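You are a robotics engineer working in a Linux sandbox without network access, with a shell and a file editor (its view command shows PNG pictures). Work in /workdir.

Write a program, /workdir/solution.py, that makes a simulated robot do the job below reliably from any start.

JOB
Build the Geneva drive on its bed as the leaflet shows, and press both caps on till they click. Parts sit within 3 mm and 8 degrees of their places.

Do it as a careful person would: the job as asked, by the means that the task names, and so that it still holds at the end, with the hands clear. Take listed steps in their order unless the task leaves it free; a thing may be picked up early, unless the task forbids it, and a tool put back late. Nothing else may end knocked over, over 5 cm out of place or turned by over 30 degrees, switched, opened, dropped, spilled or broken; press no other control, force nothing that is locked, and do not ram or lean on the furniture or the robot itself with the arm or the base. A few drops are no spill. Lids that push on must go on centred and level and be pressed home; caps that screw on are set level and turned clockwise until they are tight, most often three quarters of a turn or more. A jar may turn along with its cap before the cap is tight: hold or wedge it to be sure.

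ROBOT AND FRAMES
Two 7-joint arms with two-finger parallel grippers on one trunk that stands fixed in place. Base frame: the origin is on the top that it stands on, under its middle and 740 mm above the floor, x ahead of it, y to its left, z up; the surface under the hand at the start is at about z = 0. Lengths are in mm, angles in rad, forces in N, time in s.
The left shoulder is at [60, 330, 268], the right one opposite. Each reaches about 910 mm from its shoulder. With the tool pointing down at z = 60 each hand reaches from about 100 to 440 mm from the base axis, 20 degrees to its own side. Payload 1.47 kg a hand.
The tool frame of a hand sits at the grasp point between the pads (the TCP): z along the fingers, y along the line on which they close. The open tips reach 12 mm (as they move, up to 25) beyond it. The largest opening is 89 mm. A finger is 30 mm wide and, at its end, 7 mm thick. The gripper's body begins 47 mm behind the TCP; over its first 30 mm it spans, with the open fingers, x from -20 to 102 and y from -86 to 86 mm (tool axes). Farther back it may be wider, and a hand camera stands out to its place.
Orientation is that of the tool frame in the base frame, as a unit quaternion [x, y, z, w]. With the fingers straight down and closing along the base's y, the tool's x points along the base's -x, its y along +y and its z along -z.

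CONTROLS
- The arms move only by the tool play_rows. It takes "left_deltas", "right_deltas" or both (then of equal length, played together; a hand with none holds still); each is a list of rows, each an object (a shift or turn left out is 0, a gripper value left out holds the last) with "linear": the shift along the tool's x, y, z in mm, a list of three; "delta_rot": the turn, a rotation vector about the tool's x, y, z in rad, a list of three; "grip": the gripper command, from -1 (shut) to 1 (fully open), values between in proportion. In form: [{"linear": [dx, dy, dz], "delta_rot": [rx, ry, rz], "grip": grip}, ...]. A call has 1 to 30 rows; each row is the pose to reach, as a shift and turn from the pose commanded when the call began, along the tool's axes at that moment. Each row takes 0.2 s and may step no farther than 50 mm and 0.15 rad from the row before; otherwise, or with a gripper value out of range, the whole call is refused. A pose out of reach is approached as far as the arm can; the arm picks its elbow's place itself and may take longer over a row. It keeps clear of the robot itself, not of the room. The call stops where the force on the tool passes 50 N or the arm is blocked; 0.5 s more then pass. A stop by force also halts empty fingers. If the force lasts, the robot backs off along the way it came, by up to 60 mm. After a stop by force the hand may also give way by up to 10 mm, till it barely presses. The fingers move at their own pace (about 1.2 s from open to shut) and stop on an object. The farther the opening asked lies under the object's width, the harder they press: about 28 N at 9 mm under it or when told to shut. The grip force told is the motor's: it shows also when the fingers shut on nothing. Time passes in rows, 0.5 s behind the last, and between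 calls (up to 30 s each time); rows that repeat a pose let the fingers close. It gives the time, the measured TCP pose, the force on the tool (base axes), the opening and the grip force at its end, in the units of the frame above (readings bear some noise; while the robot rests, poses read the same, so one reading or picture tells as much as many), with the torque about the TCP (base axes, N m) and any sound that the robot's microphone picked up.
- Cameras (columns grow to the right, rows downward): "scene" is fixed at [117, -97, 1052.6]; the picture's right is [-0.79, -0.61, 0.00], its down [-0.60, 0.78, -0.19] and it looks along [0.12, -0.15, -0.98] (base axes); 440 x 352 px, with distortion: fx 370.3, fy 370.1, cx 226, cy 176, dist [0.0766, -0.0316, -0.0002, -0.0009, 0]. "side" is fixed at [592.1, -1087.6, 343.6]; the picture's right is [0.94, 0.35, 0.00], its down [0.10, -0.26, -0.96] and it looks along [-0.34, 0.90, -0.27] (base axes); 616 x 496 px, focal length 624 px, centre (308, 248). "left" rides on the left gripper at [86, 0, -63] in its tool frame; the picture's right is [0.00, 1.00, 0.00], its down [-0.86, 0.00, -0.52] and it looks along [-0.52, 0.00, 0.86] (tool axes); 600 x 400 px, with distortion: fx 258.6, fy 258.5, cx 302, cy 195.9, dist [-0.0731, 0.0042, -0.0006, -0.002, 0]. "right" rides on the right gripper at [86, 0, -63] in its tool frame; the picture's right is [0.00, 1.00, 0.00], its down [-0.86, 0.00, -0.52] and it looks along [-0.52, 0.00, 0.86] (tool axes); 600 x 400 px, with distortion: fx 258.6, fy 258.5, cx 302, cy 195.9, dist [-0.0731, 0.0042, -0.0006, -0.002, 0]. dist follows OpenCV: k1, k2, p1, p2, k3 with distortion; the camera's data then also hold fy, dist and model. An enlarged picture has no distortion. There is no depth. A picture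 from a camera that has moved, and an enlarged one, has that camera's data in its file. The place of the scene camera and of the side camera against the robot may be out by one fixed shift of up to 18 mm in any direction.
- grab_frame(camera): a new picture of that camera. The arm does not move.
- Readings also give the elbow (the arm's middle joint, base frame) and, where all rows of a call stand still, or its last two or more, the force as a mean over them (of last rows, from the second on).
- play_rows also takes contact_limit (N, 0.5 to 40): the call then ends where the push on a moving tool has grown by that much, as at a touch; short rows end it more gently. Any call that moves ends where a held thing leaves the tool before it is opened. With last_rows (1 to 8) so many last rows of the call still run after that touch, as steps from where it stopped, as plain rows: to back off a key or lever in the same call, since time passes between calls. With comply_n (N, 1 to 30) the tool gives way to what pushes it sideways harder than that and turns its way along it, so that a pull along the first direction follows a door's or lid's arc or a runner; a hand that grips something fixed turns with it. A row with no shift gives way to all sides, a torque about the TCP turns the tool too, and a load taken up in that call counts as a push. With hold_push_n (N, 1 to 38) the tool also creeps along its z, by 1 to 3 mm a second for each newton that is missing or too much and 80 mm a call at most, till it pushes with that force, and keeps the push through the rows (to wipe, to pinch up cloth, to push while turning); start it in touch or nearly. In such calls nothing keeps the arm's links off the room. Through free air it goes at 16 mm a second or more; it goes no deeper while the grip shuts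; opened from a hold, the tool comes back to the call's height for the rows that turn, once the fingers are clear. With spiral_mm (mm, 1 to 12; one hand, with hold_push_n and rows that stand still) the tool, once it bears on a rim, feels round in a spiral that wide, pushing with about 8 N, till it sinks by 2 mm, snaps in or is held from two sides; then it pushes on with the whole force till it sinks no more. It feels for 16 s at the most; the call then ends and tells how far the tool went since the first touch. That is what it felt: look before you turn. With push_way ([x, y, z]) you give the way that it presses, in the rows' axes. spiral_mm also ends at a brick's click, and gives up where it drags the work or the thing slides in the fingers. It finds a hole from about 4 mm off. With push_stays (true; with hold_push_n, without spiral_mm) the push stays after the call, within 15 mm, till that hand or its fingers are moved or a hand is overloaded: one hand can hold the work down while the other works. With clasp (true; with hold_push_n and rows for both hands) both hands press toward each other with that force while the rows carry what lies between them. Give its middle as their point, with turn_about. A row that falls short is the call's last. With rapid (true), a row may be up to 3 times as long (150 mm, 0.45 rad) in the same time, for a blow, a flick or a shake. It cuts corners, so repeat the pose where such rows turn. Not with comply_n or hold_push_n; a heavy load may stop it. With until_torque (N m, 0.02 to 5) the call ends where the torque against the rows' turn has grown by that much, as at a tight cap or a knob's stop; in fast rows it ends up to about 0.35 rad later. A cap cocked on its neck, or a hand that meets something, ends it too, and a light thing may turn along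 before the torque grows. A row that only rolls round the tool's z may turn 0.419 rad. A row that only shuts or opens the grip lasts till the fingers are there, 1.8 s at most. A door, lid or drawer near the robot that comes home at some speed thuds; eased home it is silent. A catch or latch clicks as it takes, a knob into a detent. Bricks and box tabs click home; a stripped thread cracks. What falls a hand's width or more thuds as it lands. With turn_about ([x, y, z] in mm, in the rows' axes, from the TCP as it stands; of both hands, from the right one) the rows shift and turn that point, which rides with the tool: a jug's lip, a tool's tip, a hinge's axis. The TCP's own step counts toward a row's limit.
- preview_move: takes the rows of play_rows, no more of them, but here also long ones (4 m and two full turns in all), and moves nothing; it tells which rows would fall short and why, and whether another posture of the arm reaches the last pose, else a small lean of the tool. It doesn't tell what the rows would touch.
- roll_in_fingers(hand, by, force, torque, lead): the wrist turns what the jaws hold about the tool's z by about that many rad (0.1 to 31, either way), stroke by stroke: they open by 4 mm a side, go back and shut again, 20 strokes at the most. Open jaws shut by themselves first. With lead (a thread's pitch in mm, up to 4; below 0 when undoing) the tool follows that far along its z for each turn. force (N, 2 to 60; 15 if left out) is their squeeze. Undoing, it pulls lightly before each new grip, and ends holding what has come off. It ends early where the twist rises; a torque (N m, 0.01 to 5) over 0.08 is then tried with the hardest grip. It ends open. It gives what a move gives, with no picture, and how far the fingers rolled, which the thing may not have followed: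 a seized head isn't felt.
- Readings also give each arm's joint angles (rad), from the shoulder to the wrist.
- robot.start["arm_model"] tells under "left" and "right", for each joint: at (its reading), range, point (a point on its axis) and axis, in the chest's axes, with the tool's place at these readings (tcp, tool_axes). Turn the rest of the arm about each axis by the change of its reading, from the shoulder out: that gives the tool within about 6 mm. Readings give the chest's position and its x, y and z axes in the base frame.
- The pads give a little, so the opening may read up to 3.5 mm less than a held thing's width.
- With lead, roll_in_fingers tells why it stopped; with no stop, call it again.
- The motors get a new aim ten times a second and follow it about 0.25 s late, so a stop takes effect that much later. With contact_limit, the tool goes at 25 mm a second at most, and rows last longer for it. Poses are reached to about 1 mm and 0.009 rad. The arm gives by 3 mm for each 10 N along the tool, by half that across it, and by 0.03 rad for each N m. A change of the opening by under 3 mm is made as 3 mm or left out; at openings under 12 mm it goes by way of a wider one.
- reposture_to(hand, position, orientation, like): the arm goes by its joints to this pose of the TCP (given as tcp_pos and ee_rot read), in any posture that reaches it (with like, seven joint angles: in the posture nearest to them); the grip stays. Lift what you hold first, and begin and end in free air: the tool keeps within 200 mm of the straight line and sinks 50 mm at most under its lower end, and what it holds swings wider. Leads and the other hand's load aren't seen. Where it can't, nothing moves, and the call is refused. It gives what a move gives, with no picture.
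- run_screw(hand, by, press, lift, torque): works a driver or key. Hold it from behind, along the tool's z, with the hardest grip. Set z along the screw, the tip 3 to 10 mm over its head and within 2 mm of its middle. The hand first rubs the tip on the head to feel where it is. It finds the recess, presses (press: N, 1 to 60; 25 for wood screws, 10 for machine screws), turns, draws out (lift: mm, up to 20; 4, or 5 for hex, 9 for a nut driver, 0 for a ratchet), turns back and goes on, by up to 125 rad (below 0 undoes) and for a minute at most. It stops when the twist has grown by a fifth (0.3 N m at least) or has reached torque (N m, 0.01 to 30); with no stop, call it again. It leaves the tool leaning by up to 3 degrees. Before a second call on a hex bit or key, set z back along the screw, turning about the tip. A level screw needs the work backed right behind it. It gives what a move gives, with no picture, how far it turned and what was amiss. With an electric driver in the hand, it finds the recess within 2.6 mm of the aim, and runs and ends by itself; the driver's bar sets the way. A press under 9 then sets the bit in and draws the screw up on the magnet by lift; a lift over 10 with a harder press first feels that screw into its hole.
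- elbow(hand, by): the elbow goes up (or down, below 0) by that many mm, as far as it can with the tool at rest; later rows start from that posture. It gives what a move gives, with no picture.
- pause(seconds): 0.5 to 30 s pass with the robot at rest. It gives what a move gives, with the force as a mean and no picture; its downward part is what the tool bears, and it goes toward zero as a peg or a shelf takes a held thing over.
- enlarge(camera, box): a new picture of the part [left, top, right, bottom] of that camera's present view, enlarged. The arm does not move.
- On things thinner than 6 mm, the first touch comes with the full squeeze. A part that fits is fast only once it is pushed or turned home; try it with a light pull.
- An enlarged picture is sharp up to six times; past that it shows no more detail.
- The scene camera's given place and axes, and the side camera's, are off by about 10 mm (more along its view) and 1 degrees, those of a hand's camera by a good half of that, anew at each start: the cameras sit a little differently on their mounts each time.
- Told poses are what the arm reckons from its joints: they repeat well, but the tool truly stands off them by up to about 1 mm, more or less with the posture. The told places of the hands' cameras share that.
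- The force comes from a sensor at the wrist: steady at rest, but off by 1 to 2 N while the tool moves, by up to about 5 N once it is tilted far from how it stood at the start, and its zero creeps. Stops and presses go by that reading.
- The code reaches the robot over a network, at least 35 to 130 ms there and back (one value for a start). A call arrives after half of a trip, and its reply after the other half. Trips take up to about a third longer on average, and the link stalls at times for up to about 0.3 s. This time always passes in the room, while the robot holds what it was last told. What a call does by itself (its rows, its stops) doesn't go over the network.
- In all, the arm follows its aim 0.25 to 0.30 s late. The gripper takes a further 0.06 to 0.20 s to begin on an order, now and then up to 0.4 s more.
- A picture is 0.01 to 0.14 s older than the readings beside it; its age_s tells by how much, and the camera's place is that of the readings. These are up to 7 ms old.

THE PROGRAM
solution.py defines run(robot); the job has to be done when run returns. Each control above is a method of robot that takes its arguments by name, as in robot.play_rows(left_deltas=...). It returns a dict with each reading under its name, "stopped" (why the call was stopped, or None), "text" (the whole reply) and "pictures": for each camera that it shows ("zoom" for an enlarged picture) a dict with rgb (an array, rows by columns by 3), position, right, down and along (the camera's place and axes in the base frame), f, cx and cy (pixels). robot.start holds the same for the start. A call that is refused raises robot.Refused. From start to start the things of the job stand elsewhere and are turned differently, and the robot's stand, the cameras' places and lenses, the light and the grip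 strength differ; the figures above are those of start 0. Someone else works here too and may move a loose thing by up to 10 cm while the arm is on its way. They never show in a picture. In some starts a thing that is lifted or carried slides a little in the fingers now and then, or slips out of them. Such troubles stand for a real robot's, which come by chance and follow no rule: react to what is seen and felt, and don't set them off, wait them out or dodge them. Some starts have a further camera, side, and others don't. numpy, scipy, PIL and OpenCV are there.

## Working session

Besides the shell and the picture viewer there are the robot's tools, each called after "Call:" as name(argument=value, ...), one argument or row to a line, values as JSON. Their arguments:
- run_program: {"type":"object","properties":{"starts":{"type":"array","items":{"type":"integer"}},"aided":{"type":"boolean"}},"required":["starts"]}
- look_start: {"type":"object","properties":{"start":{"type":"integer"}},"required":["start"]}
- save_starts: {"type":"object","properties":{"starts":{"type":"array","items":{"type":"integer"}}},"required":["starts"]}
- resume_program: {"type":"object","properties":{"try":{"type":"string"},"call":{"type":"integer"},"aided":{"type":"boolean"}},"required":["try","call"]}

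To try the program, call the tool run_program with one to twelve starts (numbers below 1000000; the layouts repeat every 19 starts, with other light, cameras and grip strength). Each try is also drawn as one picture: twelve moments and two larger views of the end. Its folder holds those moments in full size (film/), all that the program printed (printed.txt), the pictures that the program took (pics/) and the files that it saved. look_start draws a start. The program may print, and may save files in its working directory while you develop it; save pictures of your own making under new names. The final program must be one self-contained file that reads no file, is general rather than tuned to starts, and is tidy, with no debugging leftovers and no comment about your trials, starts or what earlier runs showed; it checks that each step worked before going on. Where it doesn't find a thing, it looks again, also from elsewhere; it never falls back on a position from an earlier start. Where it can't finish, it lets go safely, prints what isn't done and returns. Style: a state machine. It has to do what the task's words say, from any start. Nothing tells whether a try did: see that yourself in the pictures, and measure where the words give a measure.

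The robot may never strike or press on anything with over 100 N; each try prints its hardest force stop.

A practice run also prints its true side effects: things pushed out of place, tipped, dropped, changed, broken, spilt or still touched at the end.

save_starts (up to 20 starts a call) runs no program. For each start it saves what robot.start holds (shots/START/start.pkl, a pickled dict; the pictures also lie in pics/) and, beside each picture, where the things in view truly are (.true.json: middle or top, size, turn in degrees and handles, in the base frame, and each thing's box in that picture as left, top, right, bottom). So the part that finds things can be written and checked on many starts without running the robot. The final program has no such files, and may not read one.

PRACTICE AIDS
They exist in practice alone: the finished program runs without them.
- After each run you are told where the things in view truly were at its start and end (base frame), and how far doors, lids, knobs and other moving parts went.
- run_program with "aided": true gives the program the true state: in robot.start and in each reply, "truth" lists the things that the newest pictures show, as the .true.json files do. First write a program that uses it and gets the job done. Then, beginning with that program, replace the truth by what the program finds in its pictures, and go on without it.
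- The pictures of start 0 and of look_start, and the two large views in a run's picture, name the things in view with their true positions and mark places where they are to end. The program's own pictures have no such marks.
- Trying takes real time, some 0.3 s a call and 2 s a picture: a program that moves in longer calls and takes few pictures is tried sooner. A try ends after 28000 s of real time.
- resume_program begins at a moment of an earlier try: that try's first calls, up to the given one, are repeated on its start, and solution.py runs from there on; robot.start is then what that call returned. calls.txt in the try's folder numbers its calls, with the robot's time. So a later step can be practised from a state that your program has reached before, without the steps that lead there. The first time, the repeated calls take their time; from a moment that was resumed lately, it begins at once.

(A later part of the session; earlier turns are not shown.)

```bash
cd /workdir; ls; wc -l src/*.py; ls runs/011_start18 | head -50
```

```text
build.sh
dbuild.sh
dev
inv.py
mont.py
pics
runs
shots
sol.py
solution.py
src
start0
v
   18 src/00_head.py
  180 src/10_shapes.py
   45 src/15_parts.py
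   42 src/17_kinds.py
   60 src/20_vision.py
   86 src/22_fit.py
   39 src/24_camera.py
   99 src/26_find.py
  116 src/30_arm.py
   84 src/32_move.py
  208 src/40_bench.py
  100 src/50_look.py
  280 src/60_build.py
 1357 total
calls.txt
film
film.png
fit001.jpg
fit002.jpg
fit002.pkl
fit003.jpg
fit003.pkl
fit004.jpg
fit004.pkl
fit005.jpg
fit005.pkl
fit006.jpg
fit007.jpg
fit007.pkl
fit008.jpg
fit008.pkl
fit009.jpg
fit009.pkl
fit010.jpg
fit010.pkl
fit011.jpg
fit011.pkl
fit012.jpg
fit012.pkl
fit013.jpg
fit013.pkl
fit014.jpg
fit014.pkl
fit015.jpg
fit015.pkl
fit016.jpg
fit017.jpg
fit017.pkl
fit018.jpg
fit018.pkl
fit019.jpg
fit019.pkl
fit020.jpg
fit020.pkl
fit021.jpg
fit021.pkl
fit022.jpg
fit022.pkl
log.txt
pics
printed.txt
solution.py
```

```bash
cd /workdir; cat runs/011_start18/log.txt | cut -c1-220 | head -150
```

```text
   0.0 #0 SURVEY  
   4.6 #1    play r 20 [ -25.9 -352.5 -128.9]  p [ 373.2 -533.2  466.8] F [ 0.  -0.1  0.3] T [1. 0. 0.] o 88.8  {"right joints allow a turn about the tool's z of": [4.363, -2.793]}
   8.7 #2    play r 17 [-378.   -41.5  -44.6]  p [  61.3 -750.3  511.2] F [0.5 0.2 0. ] T [-4.  7.  0.] o 88.8  {"right joints allow a turn about the tool's z of": [3.665, -3.665]}
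  12.4 #3    repo r 0   p [  60.5 -749.8  510.5] F [-0.2  0.1  0.1] T [-1. -3.  0.] o 88.8  
  17.0 #4    play l 20 [ -39.2  432.  -116.8]  p [419.5 525.6 466.6] F [-0.2  0.  -0.1] T [ 0. -2.  0.] o 88.8  {"left joints allow a turn about the tool's z of": [1.92, -4.189]}
  21.0 #5    play l 17 [-417.6   68.4  -44. ]  p [ 59.8 749.1 510.1] F [-0.1  0.1  0.1] T [-2. -1.  0.] o 88.8  {"left joints allow a turn about the tool's z of": [3.665, -2.967]}
  24.5 #6    repo l 0   p [ 60.8 749.1 510.8] F [0.  0.1 0.3] T [-3.  0.  0.] o 88.8  
  24.5 #15   stock1 bed [20.  -4.2  1.5] 0.0
  24.5 #15 CHOOSE  
  24.5 #15 CALIBRATE  
  29.3 #16    repo l 0   p [ 60.8 749.1 510.7] F [ 0.2 -0.2  0.2] T [2. 2. 0.] o 88.8  
  34.2 #17    play l 20 [-470.5  431.2   -1.3]  p [490.7 278.5 512.2] F [0.  0.6 0.1] T [-10.   1.   1.] o 88.8  {"left joints allow a turn about the tool's z of": [2.094, -3.84]}
  38.1 #18    play l 16 [211.2 258.9 312.7]  p [397.3 -43.  199.8] F [ 0.   0.2 -0.2] T [-2. -1.  1.] o 88.8  {"left joints allow a turn about the tool's z of": [1.92, -4.189]}
  38.1 #19   fit2 bed 0.73 n=802 moved [-24.6   2.6  -0.9] [-0.5  0.1  0.5] err [-4.6 -1.5  0.6] 0.5 tilt 0 0.1s
  41.4 #20    play l 12 [-25.8 -23.4   0.6]  p [430.3 -30.8 199.8] F [-0.1 -0.1  0. ] T [ 0. -1. -1.] o 88.8  {"left joints allow a turn about the tool's z of": [3.142, -3.142]}
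  41.4 #21   fit3 bed 0.71 n=905 moved [ 5.  -3.3 -1.3] [-0.1 -0.5  0. ] err [ 0.4 -5.2  0.2] 0.6 tilt 0 0.1s
  44.7 #22    play l 12 [-29.8 -47.7   0.5]  p [442.1  24.6 199.1] F [0.1 0.1 0. ] T [-2.  1.  0.] o 88.8  {"left joints allow a turn about the tool's z of": [4.189, -1.745]}
  44.7 #23   fit4 bed 0.69 n=879 moved [ 4.8  3.3 -1.1] [ 0.7 -0.2 -0.1] err [ 5.5 -1.9  0.4] 0.5 tilt 0 0.1s
  44.7 #23   mount [-2.9  1.1  0.8] [-0.5 -0.2  0.8] misfit 0.47 err [ 0.7 -0.1  1.5] -0.3 tilt 0
  44.7 #23 SURVEY  
  50.4 #24    play l 20 [ 279.3 -438.2 -311.8]  p [461.3 542.2 510.5] F [0.2 0.  0.1] T [0. 3. 0.] o 88.8  {"left joints allow a turn about the tool's z of": [3.491, -2.618]}
  54.5 #25    play l 13 [ -12.5 -451.2    0.5]  p [ 58.8 748.8 511.2] F [ 0.   0.  -0.4] T [-1. -1.  0.] o 88.8  {"left joints allow a turn about the tool's z of": [2.967, -2.967]}
  57.8 #26    repo l 0   p [ 60.5 749.7 510.7] F [0.  0.  0.1] T [-1. -1.  0.] o 88.8  
  57.8 #35   fit5 bed 0.81 n=647 moved [ 14.6  -1.3 -16.3] [-0.7 -0.3  0.8] err [ 15.3  -1.4 -14.8] 0.5 tilt 0 0.1s
  57.8 #35   stock6 short collar [ 1. -0.  0.] 0.0; tall collar [ 0.1 -1.3 -0.5] 0.0; crank wheel [ 1.1 -0.2 -0.5] 0.6; roller [ 1.  -0.4  0. ] 0.0; star wheel [0.9 2.8 0. ] 0.1; handle [ 0.2 -0.4  0. ] 0.7; dial [1.6 1.
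  57.8 #35 CHOOSE  
  57.8 #35 APPROACH short collar left pick [428.4   1.8   0. ] place [433.9   3.2]
  66.7 #36    repo l 0   p [ 60.6 749.7 510.7] F [0.2 0.  0.1] T [-1.  3.  1.] o 88.8  
  71.4 #37    play l 20 [-567.6  400.6   -1.8]  p [460.1 180.9 512. ] F [-0.1  0.7  0.4] T [-12.  -2.   1.] o 88.8  {"left joints allow a turn about the tool's z of": [2.967, -2.967]}
  74.3 #38    play l 11 [ -8.6  83.5 397.7]  p [425.6 103.5 114.9] F [-0.3  0.1  0.2] T [-2. -5.  0.] o 88.8  {"left joints allow a turn about the tool's z of": [2.967, -2.967]}
  74.3 #39   fit7 short collar 0.77 n=461 moved [-1.1 -0.7  0.4] [0.2 0.4 0.3] err [-0.1 -0.7  0.4] 0.0 tilt 0 0.0s
  74.3 #39   fit8 tall collar 0.43 n=485 moved [ 1.9 -2.5 -2.5] [ 0.5 -0.   2.5] err [ 37.9 265.5  -3. ] 0.0 tilt 0 0.0s
  74.3 #39 GRASP short collar 
  75.9 #40    play l 1 [-1.5  1.4  0.3]  p [423.5 102.5 114.9] F [0.  0.2 0.1] T [-3.  0.  0.] o 37.6  {"left joints allow a turn about the tool's z of": [2.967, -2.967]}
  80.1 #41    play l 8 [-0.2 -0.5 88. ] {'contact_limit': 5} p [423.  103.6  26.8] F [0.4 0.1 0.3] T [-2.  5.  0.] o 37.6  {"left joints allow a turn about the tool's z of": [3.84, -3.84]}
  80.1 #42   fit9 short collar 0.77 n=684 moved [ 0.1 -0.4  0.3] [-0.2 -0.6 -0.7] err [-0.1 -1.1  0.6] 0.0 tilt 0 0.1s
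  81.1 #43    play l 1 [ 0.2  0.7 -0.4]  p [422.9 102.8  27.7] F [0.1 0.  0.1] T [-1.  2.  0.] o 37.6  {"left joints allow a turn about the tool's z of": [3.84, -3.84]}
  82.8 #44    play l 2 [ 0. -0.  0.]  p [422.8 102.6  27.8] F [ 0.  -0.1  0.1] T [3. 2. 0.] o 25.6  {"left joints allow a turn about the tool's z of": [3.84, -3.84]}
  84.8 #45    play l 7 [ -0.1   0.  -87.4]  p [423.1 102.9 114.6] F [ 0.   0.3 -0.2] T [-4.  0.  0.] o 25.6  {"left joints allow a turn about the tool's z of": [2.967, -2.967]}
  84.8 #45 CARRY short collar 
  86.5 #46    play l 5 [-16.  122.3 -10. ]  p [347.3   4.9 124.5] F [-0.2  0.  -0.3] T [-1. -3.  0.] o 25.6  {"left joints allow a turn about the tool's z of": [3.142, -2.967]}
  86.5 #47   fit10 bed 0.68 n=876 moved [-0.3 -0.5  0.6] [0.2 0.2 0.1] err [ 0.3 -0.6  2.1] -0.2 tilt 0 0.1s
  86.5 #48   fit11 short collar 0.69 n=786 moved [-0.4 -0.   0.2] [0.2 0.1 0.2] err [-1.2 -0.1  0.5] 0.0 tilt 0 0.0s
  86.5 #48 INSERT short collar 
  87.6 #49    play l 1 [ 0.8 -0.3  8.7]  p [348.6   4.8 115.6] F [ 0.   0.4 -0.5] T [-6.  1.  1.] o 25.6  {"left joints allow a turn about the tool's z of": [3.142, -2.967]}
  88.5 #50    play l 1 [-0.2  0.5  5.9] {'contact_limit': 5} p [348.6   4.6 109.9] F [-0.2  0.1 -0.4] T [-2. -3.  1.] o 25.6  {"left joints allow a turn about the tool's z of": [3.142, -2.967]}
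  91.8 #51    play l 7 [ 0.5 -0.5 67.2] {'contact_limit': 5} p [347.6   4.7  43.3] F [0.1 0.  0. ] T [-2. -2.  0.] o 25.6  {"left joints allow a turn about the tool's z of": [3.84, -3.142]}
  93.2 #52    play l 4 [ 0.4 -0.3  3.6] {'contact_limit': 3} p [347.7   4.6  42.5] F [0.2 0.  0.3] T [-2.  0.  0.] o 25.6 stopped in row 3 (left hand): the force on the tool changed by as much as was asked; the commanded
  93.2 #52 RELEASE short collar 
  94.6 #53    play l 2 [-0.  0.  0.]  p [347.7   4.6  42.4] F [0.2 0.  0.1] T [-1.  1.  0.] o 36.8  {"left joints allow a turn about the tool's z of": [3.84, -3.142]}
  96.2 #54    play l 5 [ -0.9   0.1 -73. ]  p [347.7   5.1 115.9] F [ 0.2  0.2 -0.1] T [-4.  3.  0.] o 36.8  {"left joints allow a turn about the tool's z of": [3.142, -2.967]}
  96.2 #54 CHECK short collar 
  98.1 #55    play l 2 [0. 0. 0.]  p [347.8   5.3 115.7] F [ 0.   0.2 -0.1] T [-1.  0.  0.] o 88.4  {"left joints allow a turn about the tool's z of": [3.142, -2.967]}
  98.1 #56   fit12 bed 0.70 n=987 moved [-0.1 -0.  -0.3] [-0.1 -0.1  0. ] err [ 0.3 -0.6  1.8] -0.1 tilt 0 0.0s
  98.1 #57   fit13 short collar 0.82 n=440 moved [-0.2 -0.1  0. ] [0.4 0.3 0.4] err [-0.8 -0.6  0.4] 0.0 tilt 0 0.0s
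  98.1 #57 CHOOSE short collar 
  98.1 #57 APPROACH tall collar left pick [594.1  -3.5   0. ] place [483.5  -2.8]
 100.8 #58    play l 7 [149.2  92.   -1. ]  p [ 388.7 -165.3  115.5] F [0.3 0.  0.2] T [-2.  4.  0.] o 88.4  {"left joints allow a turn about the tool's z of": [3.491, -3.665]}
 100.8 #59   fit14 tall collar 0.80 n=448 moved [-1.3  1.1  0.4] [ 0.5  0.4 -1.7] err [-1.2 -0.2 -0.1] 0.0 tilt 0 0.0s
 100.8 #59 GRASP tall collar 
 102.3 #60    play l 1 [-0.9  1.  -0.5]  p [ 387.6 -164.8  116.2] F [ 0.   0.  -0.3] T [ 0. -1.  0.] o 37.6  {"left joints allow a turn about the tool's z of": [3.491, -3.665]}
 106.6 #61    play l 8 [ 0.2  0.  88.3] {'contact_limit': 5} p [ 386.8 -164.8   27.7] F [-0.1  0.  -0.1] T [ 0. -1.  0.] o 37.6  {"left joints allow a turn about the tool's z of": [3.491, -3.665]}
 106.6 #62   fit15 tall collar 0.08 n=559 moved [-0.9  7.8  0.1] [0.1 0.1 1.5] err [-38.   42.7  -0.1] 0.0 tilt 0 0.0s
 108.3 #63    play l 5 [ -0.7  -0.8 -88.7]  p [ 387.8 -164.3  116. ] F [-0.1  0.3 -0.4] T [-4. -2.  1.] o 37.6  {"left joints allow a turn about the tool's z of": [3.491, -3.665]}
 108.3 #63 SURVEY tall collar 
 113.3 #64    play l 20 [-394.7 -341.9 -392.5]  p [490.9 345.9 511.7] F [ 0.1  0.  -0.1] T [-1.  1.  0.] o 88.8  {"left joints allow a turn about the tool's z of": [2.967, -2.967]}
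 117.2 #65    play l 16 [-430.6 -403.6    3.8]  p [ 60.4 749.  509.4] F [0.4 0.1 0. ] T [-3.  5.  1.] o 88.8  {"left joints allow a turn about the tool's z of": [2.967, -2.967]}
 120.2 #66    repo l 0   p [ 61.  749.1 510.4] F [ 0.1  0.2 -0.1] T [-2.  1.  0.] o 88.8  
 120.2 #75   stock16 tall collar [-0.  -0.2 -0.5] 0.0
 120.2 #75 CHOOSE tall collar 
 120.2 #75 APPROACH tall collar left pick [642.3  -4.5   0. ] place [483.5  -2.8]
 124.4 #76    repo l 0   p [ 61.  749.1 510.4] F [0.2 0.  0. ] T [0. 2. 0.] o 88.8  
 129.1 #77    play l 20 [-569.8  409.5    0. ]  p [469.4 179.  509.9] F [-0.3 -0.2 -0.1] T [ 1. -5. -1.] o 88.8  {"left joints allow a turn about the tool's z of": [2.967, -3.142]}
 133.7 #78    play l 16 [115.  364.9 392.2]  p [ 428. -201.  119.] F [ 0.   0.1 -0.4] T [-2. -1.  0.] o 88.8  {"left joints allow a turn about the tool's z of": [3.316, -3.316]}
 134.9 #79    elbo l 0  {'by': 200} p [ 428.4 -200.3  119. ] F [ 0.1 -0.2 -0.2] T [3. 2. 0.] o 88.8  {'left hand out of reach, approached as far as the arm can': 'row 1'}
 137.0 #80    play l 3 [-3.2  3.3  3. ]  p [ 422.3 -200.2  115. ] F [0.3 0.  0. ] T [-1.  4.  0.] o 88.8  {"left joints allow a turn about the tool's z of": [3.316, -3.491]}
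 137.0 #81   fit17 tall collar 0.75 n=454 moved [-0.2 -0.4  0.4] [ 0.4  0.4 -1.1] err [-0.2 -0.7 -0.1] 0.0 tilt 0 0.0s
 137.0 #81 GRASP tall collar 
 138.5 #82    play l 1 [ 1.1 -1.8 -1. ]  p [ 425.4 -199.7  116.1] F [ 0.1 -0.1  0.1] T [1. 1. 0.] o 36.8  {"left joints allow a turn about the tool's z of": [3.316, -3.491]}
 142.7 #83    play l 8 [ 0.4  1.1 88.2] {'contact_limit': 5} p [ 424.1 -200.1   28.3] F [ 0.1 -0.3  0.2] T [4. 1. 0.] o 36.8  {"left joints allow a turn about the tool's z of": [3.316, -3.491]}
 142.7 #84   fit18 tall collar 0.76 n=578 moved [-0.4  0.2  0.2] [-0.1 -0.3 -0.5] err [-0.6 -0.4  0. ] 0.0 tilt 0 0.0s
 143.8 #85    play l 1 [-0.8  0.3  0.2]  p [ 423.2 -199.6   27.4] F [0.5 0.1 0. ] T [-3.  7.  0.] o 36.8  {"left joints allow a turn about the tool's z of": [3.316, -3.491]}
 145.4 #86    play l 2 [ 0. -0.  0.]  p [ 423.4 -199.6   27.5] F [0.2 0.1 0.1] T [-3.  5.  0.] o 25.6  {"left joints allow a turn about the tool's z of": [3.316, -3.491]}
 147.6 #87    play l 8 [ -0.1  -0.1 -87.9]  p [ 423.  -199.4  115.6] F [-0.2  0.4 -0.8] T [-5. -1. -1.] o 25.6  {"left joints allow a turn about the tool's z of": [3.316, -3.491]}
 147.6 #87 CARRY tall collar 
 149.7 #88    play l 7 [-179.7  -96.2   -8.2]  p [418.4   4.3 124.8] F [ 0.3 -0.3 -0.7] T [ 4.  4. -1.] o 25.6  {"left joints allow a turn about the tool's z of": [3.142, -3.142]}
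 149.7 #89   fit19 bed 0.69 n=682 moved [-0.1  0.3 -0.1] [-0.1 -0.2 -0.2] err [ 0.1 -0.4  1.7] -0.3 tilt 0 0.1s
 149.7 #90   fit20 tall collar 0.23 n=708 moved [ 0.6 -0.7  0.5] [ 0.5 -0.8 -1.1] err [-0.1 -0.3  0.8] 0.0 tilt 0 0.0s
 149.7 #90 INSERT tall collar 
 150.8 #91    play l 1 [-0.8  0.7  9.6]  p [417.    3.7 116. ] F [-0.1  0.  -0.9] T [-1. -3.  0.] o 25.6  {"left joints allow a turn about the tool's z of": [3.142, -3.142]}
 151.7 #92    play l 1 [-0.4 -0.7  6.8] {'contact_limit': 5} p [416.9   4.8 108.4] F [ 0.1 -0.1 -0.5] T [1. 1. 0.] o 25.6  {"left joints allow a turn about the tool's z of": [3.142, -3.142]}
 155.0 #93    play l 7 [ 0.4  0.1 66.2] {'contact_limit': 5} p [417.4   5.1  42.5] F [ 0.2  0.4 -0.6] T [-6.  3.  0.] o 25.6  {"left joints allow a turn about the tool's z of": [3.665, -3.84]}
 156.3 #94    play l 4 [0.4 0.5 3.3] {'contact_limit': 3} p [417.6   5.   42.5] F [0.2 0.3 0.3] T [-1.  4. -1.] o 25.6 stopped in row 3 (left hand): the force on the tool changed by as much as was asked; the commanded po
 156.3 #94 RELEASE tall collar 
 157.5 #95    play l 2 [0. 0. 0.]  p [417.6   5.   42.4] F [0.2 0.1 0.1] T [-1.  3.  0.] o 36.8  {"left joints allow a turn about the tool's z of": [3.665, -3.84]}
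 159.2 #96    play l 5 [  0.   -0.3 -73. ]  p [417.6   5.  115.6] F [ 0.6  0.2 -0.3] T [-3.  8.  0.] o 37.2  {"left joints allow a turn about the tool's z of": [3.142, -3.142]}
 159.2 #96 CHECK tall collar 
 161.0 #97    play l 2 [-0.  0.  0.]  p [417.6   4.7 115.5] F [ 0.1  0.2 -0.1] T [-4. -2.  0.] o 88.4  {"left joints allow a turn about the tool's z of": [3.142, -3.142]}
 161.0 #98   fit21 bed 0.70 n=803 moved [-0.4  0.2 -0.2] [-0.  -0.1  0. ] err [-0.3 -0.2  1.5] -0.3 tilt 0 0.0s
 161.0 #99   fit22 tall collar 0.85 n=484 moved [ 0.2 -0.4  0.4] [ 0.4  0.5 -1.4] err [-0.8 -0.7 -0.1] 0.0 tilt 0 0.0s
 161.0 #99 CHOOSE tall collar 
 161.0 #99 !! Trouble no way to take the crank wheel to its place
 161.0 #99 RECOVER crank wheel 
 161.0 #99 END 13.600926381
```

```bash
cd /workdir; cat src/00_head.py src/10_shapes.py src/15_parts.py src/17_kinds.py
```

```text
"""Builds the Geneva drive on its bed."""

from collections import Counter
from dataclasses import dataclass
from enum import Enum
from functools import cache, cached_property
from itertools import product

import cv2
import numpy as np
from numpy.linalg import inv, norm
from scipy.optimize import least_squares
from scipy.spatial.distance import cdist
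from scipy.spatial.transform import Rotation

TAU = 2 * np.pi


# ------------------------------------------------------------------ poses


def frame(position, rotation=np.eye(3)):
    pose = np.eye(4)
    pose[:3, :3], pose[:3, 3] = rotation, position
    return pose


def spin(vector):
    return cv2.Rodrigues(np.asarray(vector, float))[0]


def rotvec(rotation):
    return Rotation.from_matrix(rotation[:3, :3]).as_rotvec()


def flat(x=0.0, y=0.0, z=0.0, yaw=0.0):
    return frame((x, y, z), spin((0, 0, yaw)))


def apply(pose, points):
    return np.asarray(points, float) @ pose[:3, :3].T + pose[:3, 3]


def shifted(pose, by):
    return frame(pose[:3, 3] + by, pose[:3, :3])


def yaw_of(pose):
    return np.arctan2(pose[1, 0], pose[0, 0])


def wrap(angle, period=TAU):
    return (angle + period / 2) % period - period / 2


def unit(vectors):
    return vectors / np.maximum(norm(vectors, axis=-1, keepdims=True), 1e-9)


def pointing_down(yaw, tilt=0.0):
    """Tool axes with the camera's side toward yaw; tilt swings the fingers toward that side."""
    return spin((0, 0, yaw)) @ np.diag([1.0, -1.0, -1.0]) @ spin((0, tilt, 0))


# ------------------------------------------------------------------ shapes


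def arc(x, y, radius, start, end, step=0.13):
    angles = np.linspace(start, end, int(abs(end - start) / step) + 2)
    return np.c_[x + radius * np.cos(angles), y + radius * np.sin(angles)]


def circle(radius, x=0.0, y=0.0):
    return arc(x, y, radius, 0, TAU, min(0.2, 0.5 / radius ** 0.5))[:-1]


def hexagon(flats):
    angles = np.arange(6) * TAU / 6 + TAU / 12
    return flats / 3 ** 0.5 * np.c_[np.cos(angles), np.sin(angles)]


def rectangle(length, width, x=0.0, y=0.0, corner=0.0):
    signs = np.array([(1, 1), (-1, 1), (-1, -1), (1, -1)])
    centres = signs * (length / 2 - corner, width / 2 - corner) + (x, y)
    if not corner:
        return centres
    return np.vstack([arc(*c, corner, k * TAU / 4, (k + 1) * TAU / 4, 0.3) for k, c in enumerate(centres)])


def offset(polygon, distance):
    """A counter-clockwise polygon grown by distance."""
    along = unit(np.roll(polygon, -1, 0) - polygon)
    after = np.c_[along[:, 1], -along[:, 0]]
    before = np.roll(after, 1, 0)
    return polygon + distance * (after + before) / (1 + (after * before).sum(1, keepdims=True))


class Prism:
    """An outline drawn up from z0 to z1, with a bevelled top and perhaps a bevelled hole."""

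    def __init__(self, outline, z0, z1, bevel=0.0, hole=None, hole_bevel=0.0):
        self.outline, self.z0, self.z1 = np.asarray(outline, float), z0, z1
        self.walls = [(self.outline, bevel, z0)] + ([] if hole is None else [(hole[::-1], hole_bevel, 0)])
        self.low = np.r_[self.outline.min(0) - 1, z0]
        self.high = np.r_[self.outline.max(0) + 1, z1]
        self.cell = max(0.1, (self.high - self.low)[:2].max() / 600)

    @cached_property
    def ceiling(self):
        """A map of the height of the top."""
        solid = np.zeros(np.ceil((self.high - self.low)[1::-1] / self.cell).astype(int) + 1, np.uint8)
        heights = np.full(solid.shape, self.z1, np.float32)
        for k, (wall, size, _) in enumerate(self.walls):
            solid[:] = k
            cv2.fillPoly(solid, [np.round((wall - self.low[:2]) / self.cell * 16).astype(np.int32)], 1 - k, shift=4)
            depth = (cv2.distanceTransform(solid, cv2.DIST_L2, 5) - 1.5) * self.cell
            heights = np.minimum(heights, np.where(depth > 0.1, self.z1 - size + depth, -np.inf))
        return heights

    def contains(self, points):
        cells = np.round((points[..., :2] - self.low[:2]) / self.cell).astype(int)
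        columns = np.clip(cells[..., 0], 0, self.ceiling.shape[1] - 1)
        rows = np.clip(cells[..., 1], 0, self.ceiling.shape[0] - 1)
        return (points[..., 2] > self.z0) & (points[..., 2] < self.ceiling[rows, columns] - 0.15)

    def top_points(self, gap):
        grid = np.mgrid[self.low[0] + gap / 2:self.high[0]:gap, self.low[1] + gap / 2:self.high[1]:gap].reshape(2, -1).T
        points = np.c_[grid, np.full(len(grid), self.z1)]
        return points[self.contains(points - (0, 0, 0.2))]

    def hides(self, points, eye):
        rays = eye - points
        rays[np.abs(rays) < 1e-9] = 1e-9
        first, second = (self.low - points) / rays, (self.high - points) / rays
        enter = np.maximum(np.minimum(first, second).max(1), 0)
        leave = np.minimum(np.maximum(first, second).min(1), 1)
        hit = enter < leave
        steps = enter[hit, None] + (leave - enter)[hit, None] * np.linspace(0.02, 0.98, 16)
        hit[hit] = self.contains(points[hit, None] + steps[..., None] * rays[hit, None]).any(1)
        return hit

    def edges(self, eye):
        """End points of the creases and outlines that face the eye."""
        found = []
        for wall, bevel, foot in self.walls:
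            along = unit(np.roll(wall, -1, 0) - wall)
            ahead = ((eye[:2] - wall) * np.c_[along[:, 1], -along[:, 0]]).sum(1)
            side, top = ahead > 0, np.full(len(wall), eye[2] > self.z1)
            slope = ahead + eye[2] - self.z1 + bevel > 0
            rings = [(wall, foot, side), (wall, self.z1 - bevel, side | (slope if bevel else top))]
            if bevel:
                rings.append((offset(wall, -bevel), self.z1, slope | top))
            for ring, z, seen in rings:
                points = np.c_[ring, np.full(len(ring), z)]
                found.append(np.stack([points, np.roll(points, -1, 0)], 1)[seen])
            sharp = (along * np.roll(along, 1, 0)).sum(1) < 0.85
            corners = wall[(side != np.roll(side, 1)) | (side & sharp)]
            found.append(np.stack([np.c_[corners, np.full(len(corners), z)] for z in (foot, self.z1 - bevel)], 1))
        return np.concatenate(found)


class Shape:
    """A rigid thing made of prisms; its frame lies at its foot, on the axis of its bore or stem."""

    def __init__(self, *prisms):
        self.prisms = prisms
        self.corners = np.vstack([np.c_[p.outline, np.full(len(p.outline), z)] for p in prisms for z in (p.z0, p.z1)])
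        self.middle = (self.corners.min(0) + self.corners.max(0)) / 2
        self.radius = norm(self.corners - self.middle, axis=1).max()
        low, high = np.array([(p.low + (1, 1, 0), p.high - (1, 1, 0)) for p in prisms]).transpose(1, 0, 2)
        self.boxes = (low + high) / 2, (high - low) / 2

    @cached_property
    def cloud(self):
        """Points all over the surface, for keeping clear of it."""
        gap = max(3.0, self.radius / 16)
        points = []
        for prism in self.prisms:
            rim = np.vstack([np.linspace(a, b, int(norm(b - a) / gap) + 2)[:-1]
                             for a, b in zip(prism.outline, np.roll(prism.outline, -1, 0))])
            levels = np.linspace(prism.z0, prism.z1, int((prism.z1 - prism.z0) / 10) + 2)
            points += [np.c_[rim, np.full(len(rim), z)] for z in levels] + [prism.top_points(1.5 * gap)]
        return np.vstack(points)

    def hides(self, points, eye):
        return np.any([p.hides(points, eye) for p in self.prisms], axis=0)

    def edge_points(self, eye, spacing):
        """Evenly spaced points on the edges seen from the eye, with the edges' directions."""
        ends = np.concatenate([p.edges(eye) for p in self.prisms])
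        spans = ends[:, 1] - ends[:, 0]
        lengths = norm(spans, axis=1)
        run = np.cumsum(lengths)
        at = np.arange(spacing / 2, run[-1], spacing)
        index = np.searchsorted(run, at)
        points = ends[index, 1] - spans[index] * ((run[index] - at) / lengths[index])[:, None]
        seen = ~self.hides(points, eye)
        return points[seen], unit(spans[index])[seen]


def star_outline(pitch=70.0, tip=60.6, slot=6.55, root=34.4, lock=25.2):
    """Six slots, with an arc between each two that rests against the crank's lock disc."""
    lock_end = np.arccos((pitch ** 2 + lock ** 2 - tip ** 2) / (2 * pitch * lock))
    end = (tip ** 2 - slot ** 2) ** 0.5
    finger = np.vstack([[(end, -slot)], arc(root, 0, slot, -TAU / 4, -3 * TAU / 4, 0.3), [(end, slot)]])
    sector = np.vstack([arc(pitch, 0, lock, np.pi + lock_end, np.pi - lock_end), finger @ spin((0, 0, TAU / 12))[:2, :2].T])
    return np.vstack([sector @ spin((0, 0, k * TAU / 6))[:2, :2].T for k in range(6)])


def lock_outline(radius=24.5, pitch=70.0, cut=61.5):
    """The lock disc, cut away on the pin's side."""
    at_disc = np.arccos((pitch ** 2 + radius ** 2 - cut ** 2) / (2 * pitch * radius))
    at_cut = np.arcsin(radius * np.sin(at_disc) / cut)
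    return np.vstack([arc(0, 0, radius, np.pi + at_disc, 3 * np.pi - at_disc),
                      arc(-pitch, 0, cut, at_cut, -at_cut, 0.05)[1:-1]])


def collar(height):
    return Shape(Prism(circle(13), 0, height, 0.6, circle(6.25), 1.25))


def hex_end(z):
    return Prism(hexagon(20), z, z + 10, 1.25, circle(6.25), 0.4)


CRANK_POST, STAR_POST, SOCKET = -52.8, 17.2, 88.0
BED = Shape(Prism(rectangle(212, 130, corner=10), 3, 15, 1.0),
            Prism(circle(6, CRANK_POST), 15, 76, 1.8), Prism(circle(6, STAR_POST), 15, 76, 1.8),
            Prism(rectangle(24, 24, SOCKET, corner=1.5), 15, 30, 0.8, rectangle(12.6, 12.6, SOCKET), 1.4))
SHORT_COLLAR, TALL_COLLAR = collar(8), collar(17)
CRANK = Shape(Prism(circle(44), 0, 8, 0.8), Prism(lock_outline(), 8, 19, 0.8), Prism(circle(3, -35), 8, 20, 1.0),
              Prism(circle(12), 18.9, 33, 0.6), hex_end(33))
ROLLER = Shape(Prism(circle(6), 0, 10, 0.5, circle(3.2), 0.8))
STAR = Shape(Prism(star_outline(), 0, 8, 0.5), Prism(circle(14), 8, 24, 0.6), hex_end(24))
HANDLE = Shape(Prism(np.vstack([arc(0, 0, 16, -1.76, 1.76), arc(-32, 0, 10, 1.76, TAU - 1.76)]), 0, 10, 0.8,
                     hexagon(20.6), 1.25), Prism(circle(7, -32), 10, 40, 2.5))
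DIAL = Shape(Prism(circle(25), 0, 10, 0.8, hexagon(20.6), 1.25))
POINTER = Shape(Prism(rectangle(11.9, 11.9), 0, 46),
                Prism([(6, 6), (-6, 6), (-43, 1), (-43, -1), (-6, -6), (6, -6)], 46, 51, 0.5))
BLOCK = Shape(Prism(rectangle(90, 50, -20), 0, 22, 1.0))
CAP = Shape(Prism(circle(10), 0, 15, 2.0))
LEAFLET = Shape(Prism(rectangle(420, 305, 0, 152.5), -3, 0))
LEAFLET_LEAN = frame((0, 0, 0), spin((TAU / 6, 0, 0)))


@dataclass(frozen=True)
class Grip:
    """Where the jaws may close on a part, in its own frame."""

    width: float
    low: float
    high: float
    yaws: tuple = tuple(np.arange(24) * TAU / 24)
    x: float = 0.0


@dataclass(frozen=True, eq=False)
class Kind:
    """A kind of part: how it looks from above, where it belongs on the bed, and how it is held."""

    name: str
    shape: Shape
    spot: tuple             # radii of a patch that it covers and of one that covers it
    period: float = 0.0     # the least turn that leaves it looking the same; 0 if it is round
    grips: tuple = ()
    hue: str = "any"
    rest: float = 0.0       # the height of its foot before it is fitted

    def turns(self, step):
        return np.arange(0, self.period, step) if self.period else np.zeros(1)


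BED_KIND = Kind("bed", BED, (60, 122), TAU)
STAR_KIND = Kind("star wheel", STAR, (32, 61), TAU / 6, (Grip(28, 8, 24),))
CRANK_KIND = Kind("crank wheel", CRANK, (38, 46), TAU, (Grip(24, 19, 33),))
DIAL_KIND = Kind("dial", DIAL, (24, 27), TAU / 6, (Grip(50, 0, 10),))
HANDLE_KIND = Kind("handle", HANDLE, (15, 34), TAU, (Grip(32, 0, 10, (0, np.pi)), Grip(14, 16, 38, x=-32)))
POINTER_KIND = Kind("pointer", POINTER, (12, 30), TAU, (Grip(12, 33, 51, (0, np.pi)),), "yellow", rest=8)
TALL_KIND = Kind("tall collar", TALL_COLLAR, (12, 17), 0, (Grip(26, 1, 17),))
SHORT_KIND = Kind("short collar", SHORT_COLLAR, (12, 15), 0, (Grip(26, 0, 8),))
CAP_KIND = Kind("cap", CAP, (9, 13), 0, (Grip(20, 1, 13),), "black")
ROLLER_KIND = Kind("roller", ROLLER, (5, 8), 0, (Grip(12, 1, 10),), "black")
BLOCK_KIND = Kind("pointer block", BLOCK, (25, 52), TAU)
LEAFLET_KIND = Kind("leaflet", LEAFLET, (0, 0), TAU)
SEARCH_ORDER = (BED_KIND, STAR_KIND, CRANK_KIND, DIAL_KIND, HANDLE_KIND, POINTER_KIND, CAP_KIND, TALL_KIND, SHORT_KIND, ROLLER_KIND)
```

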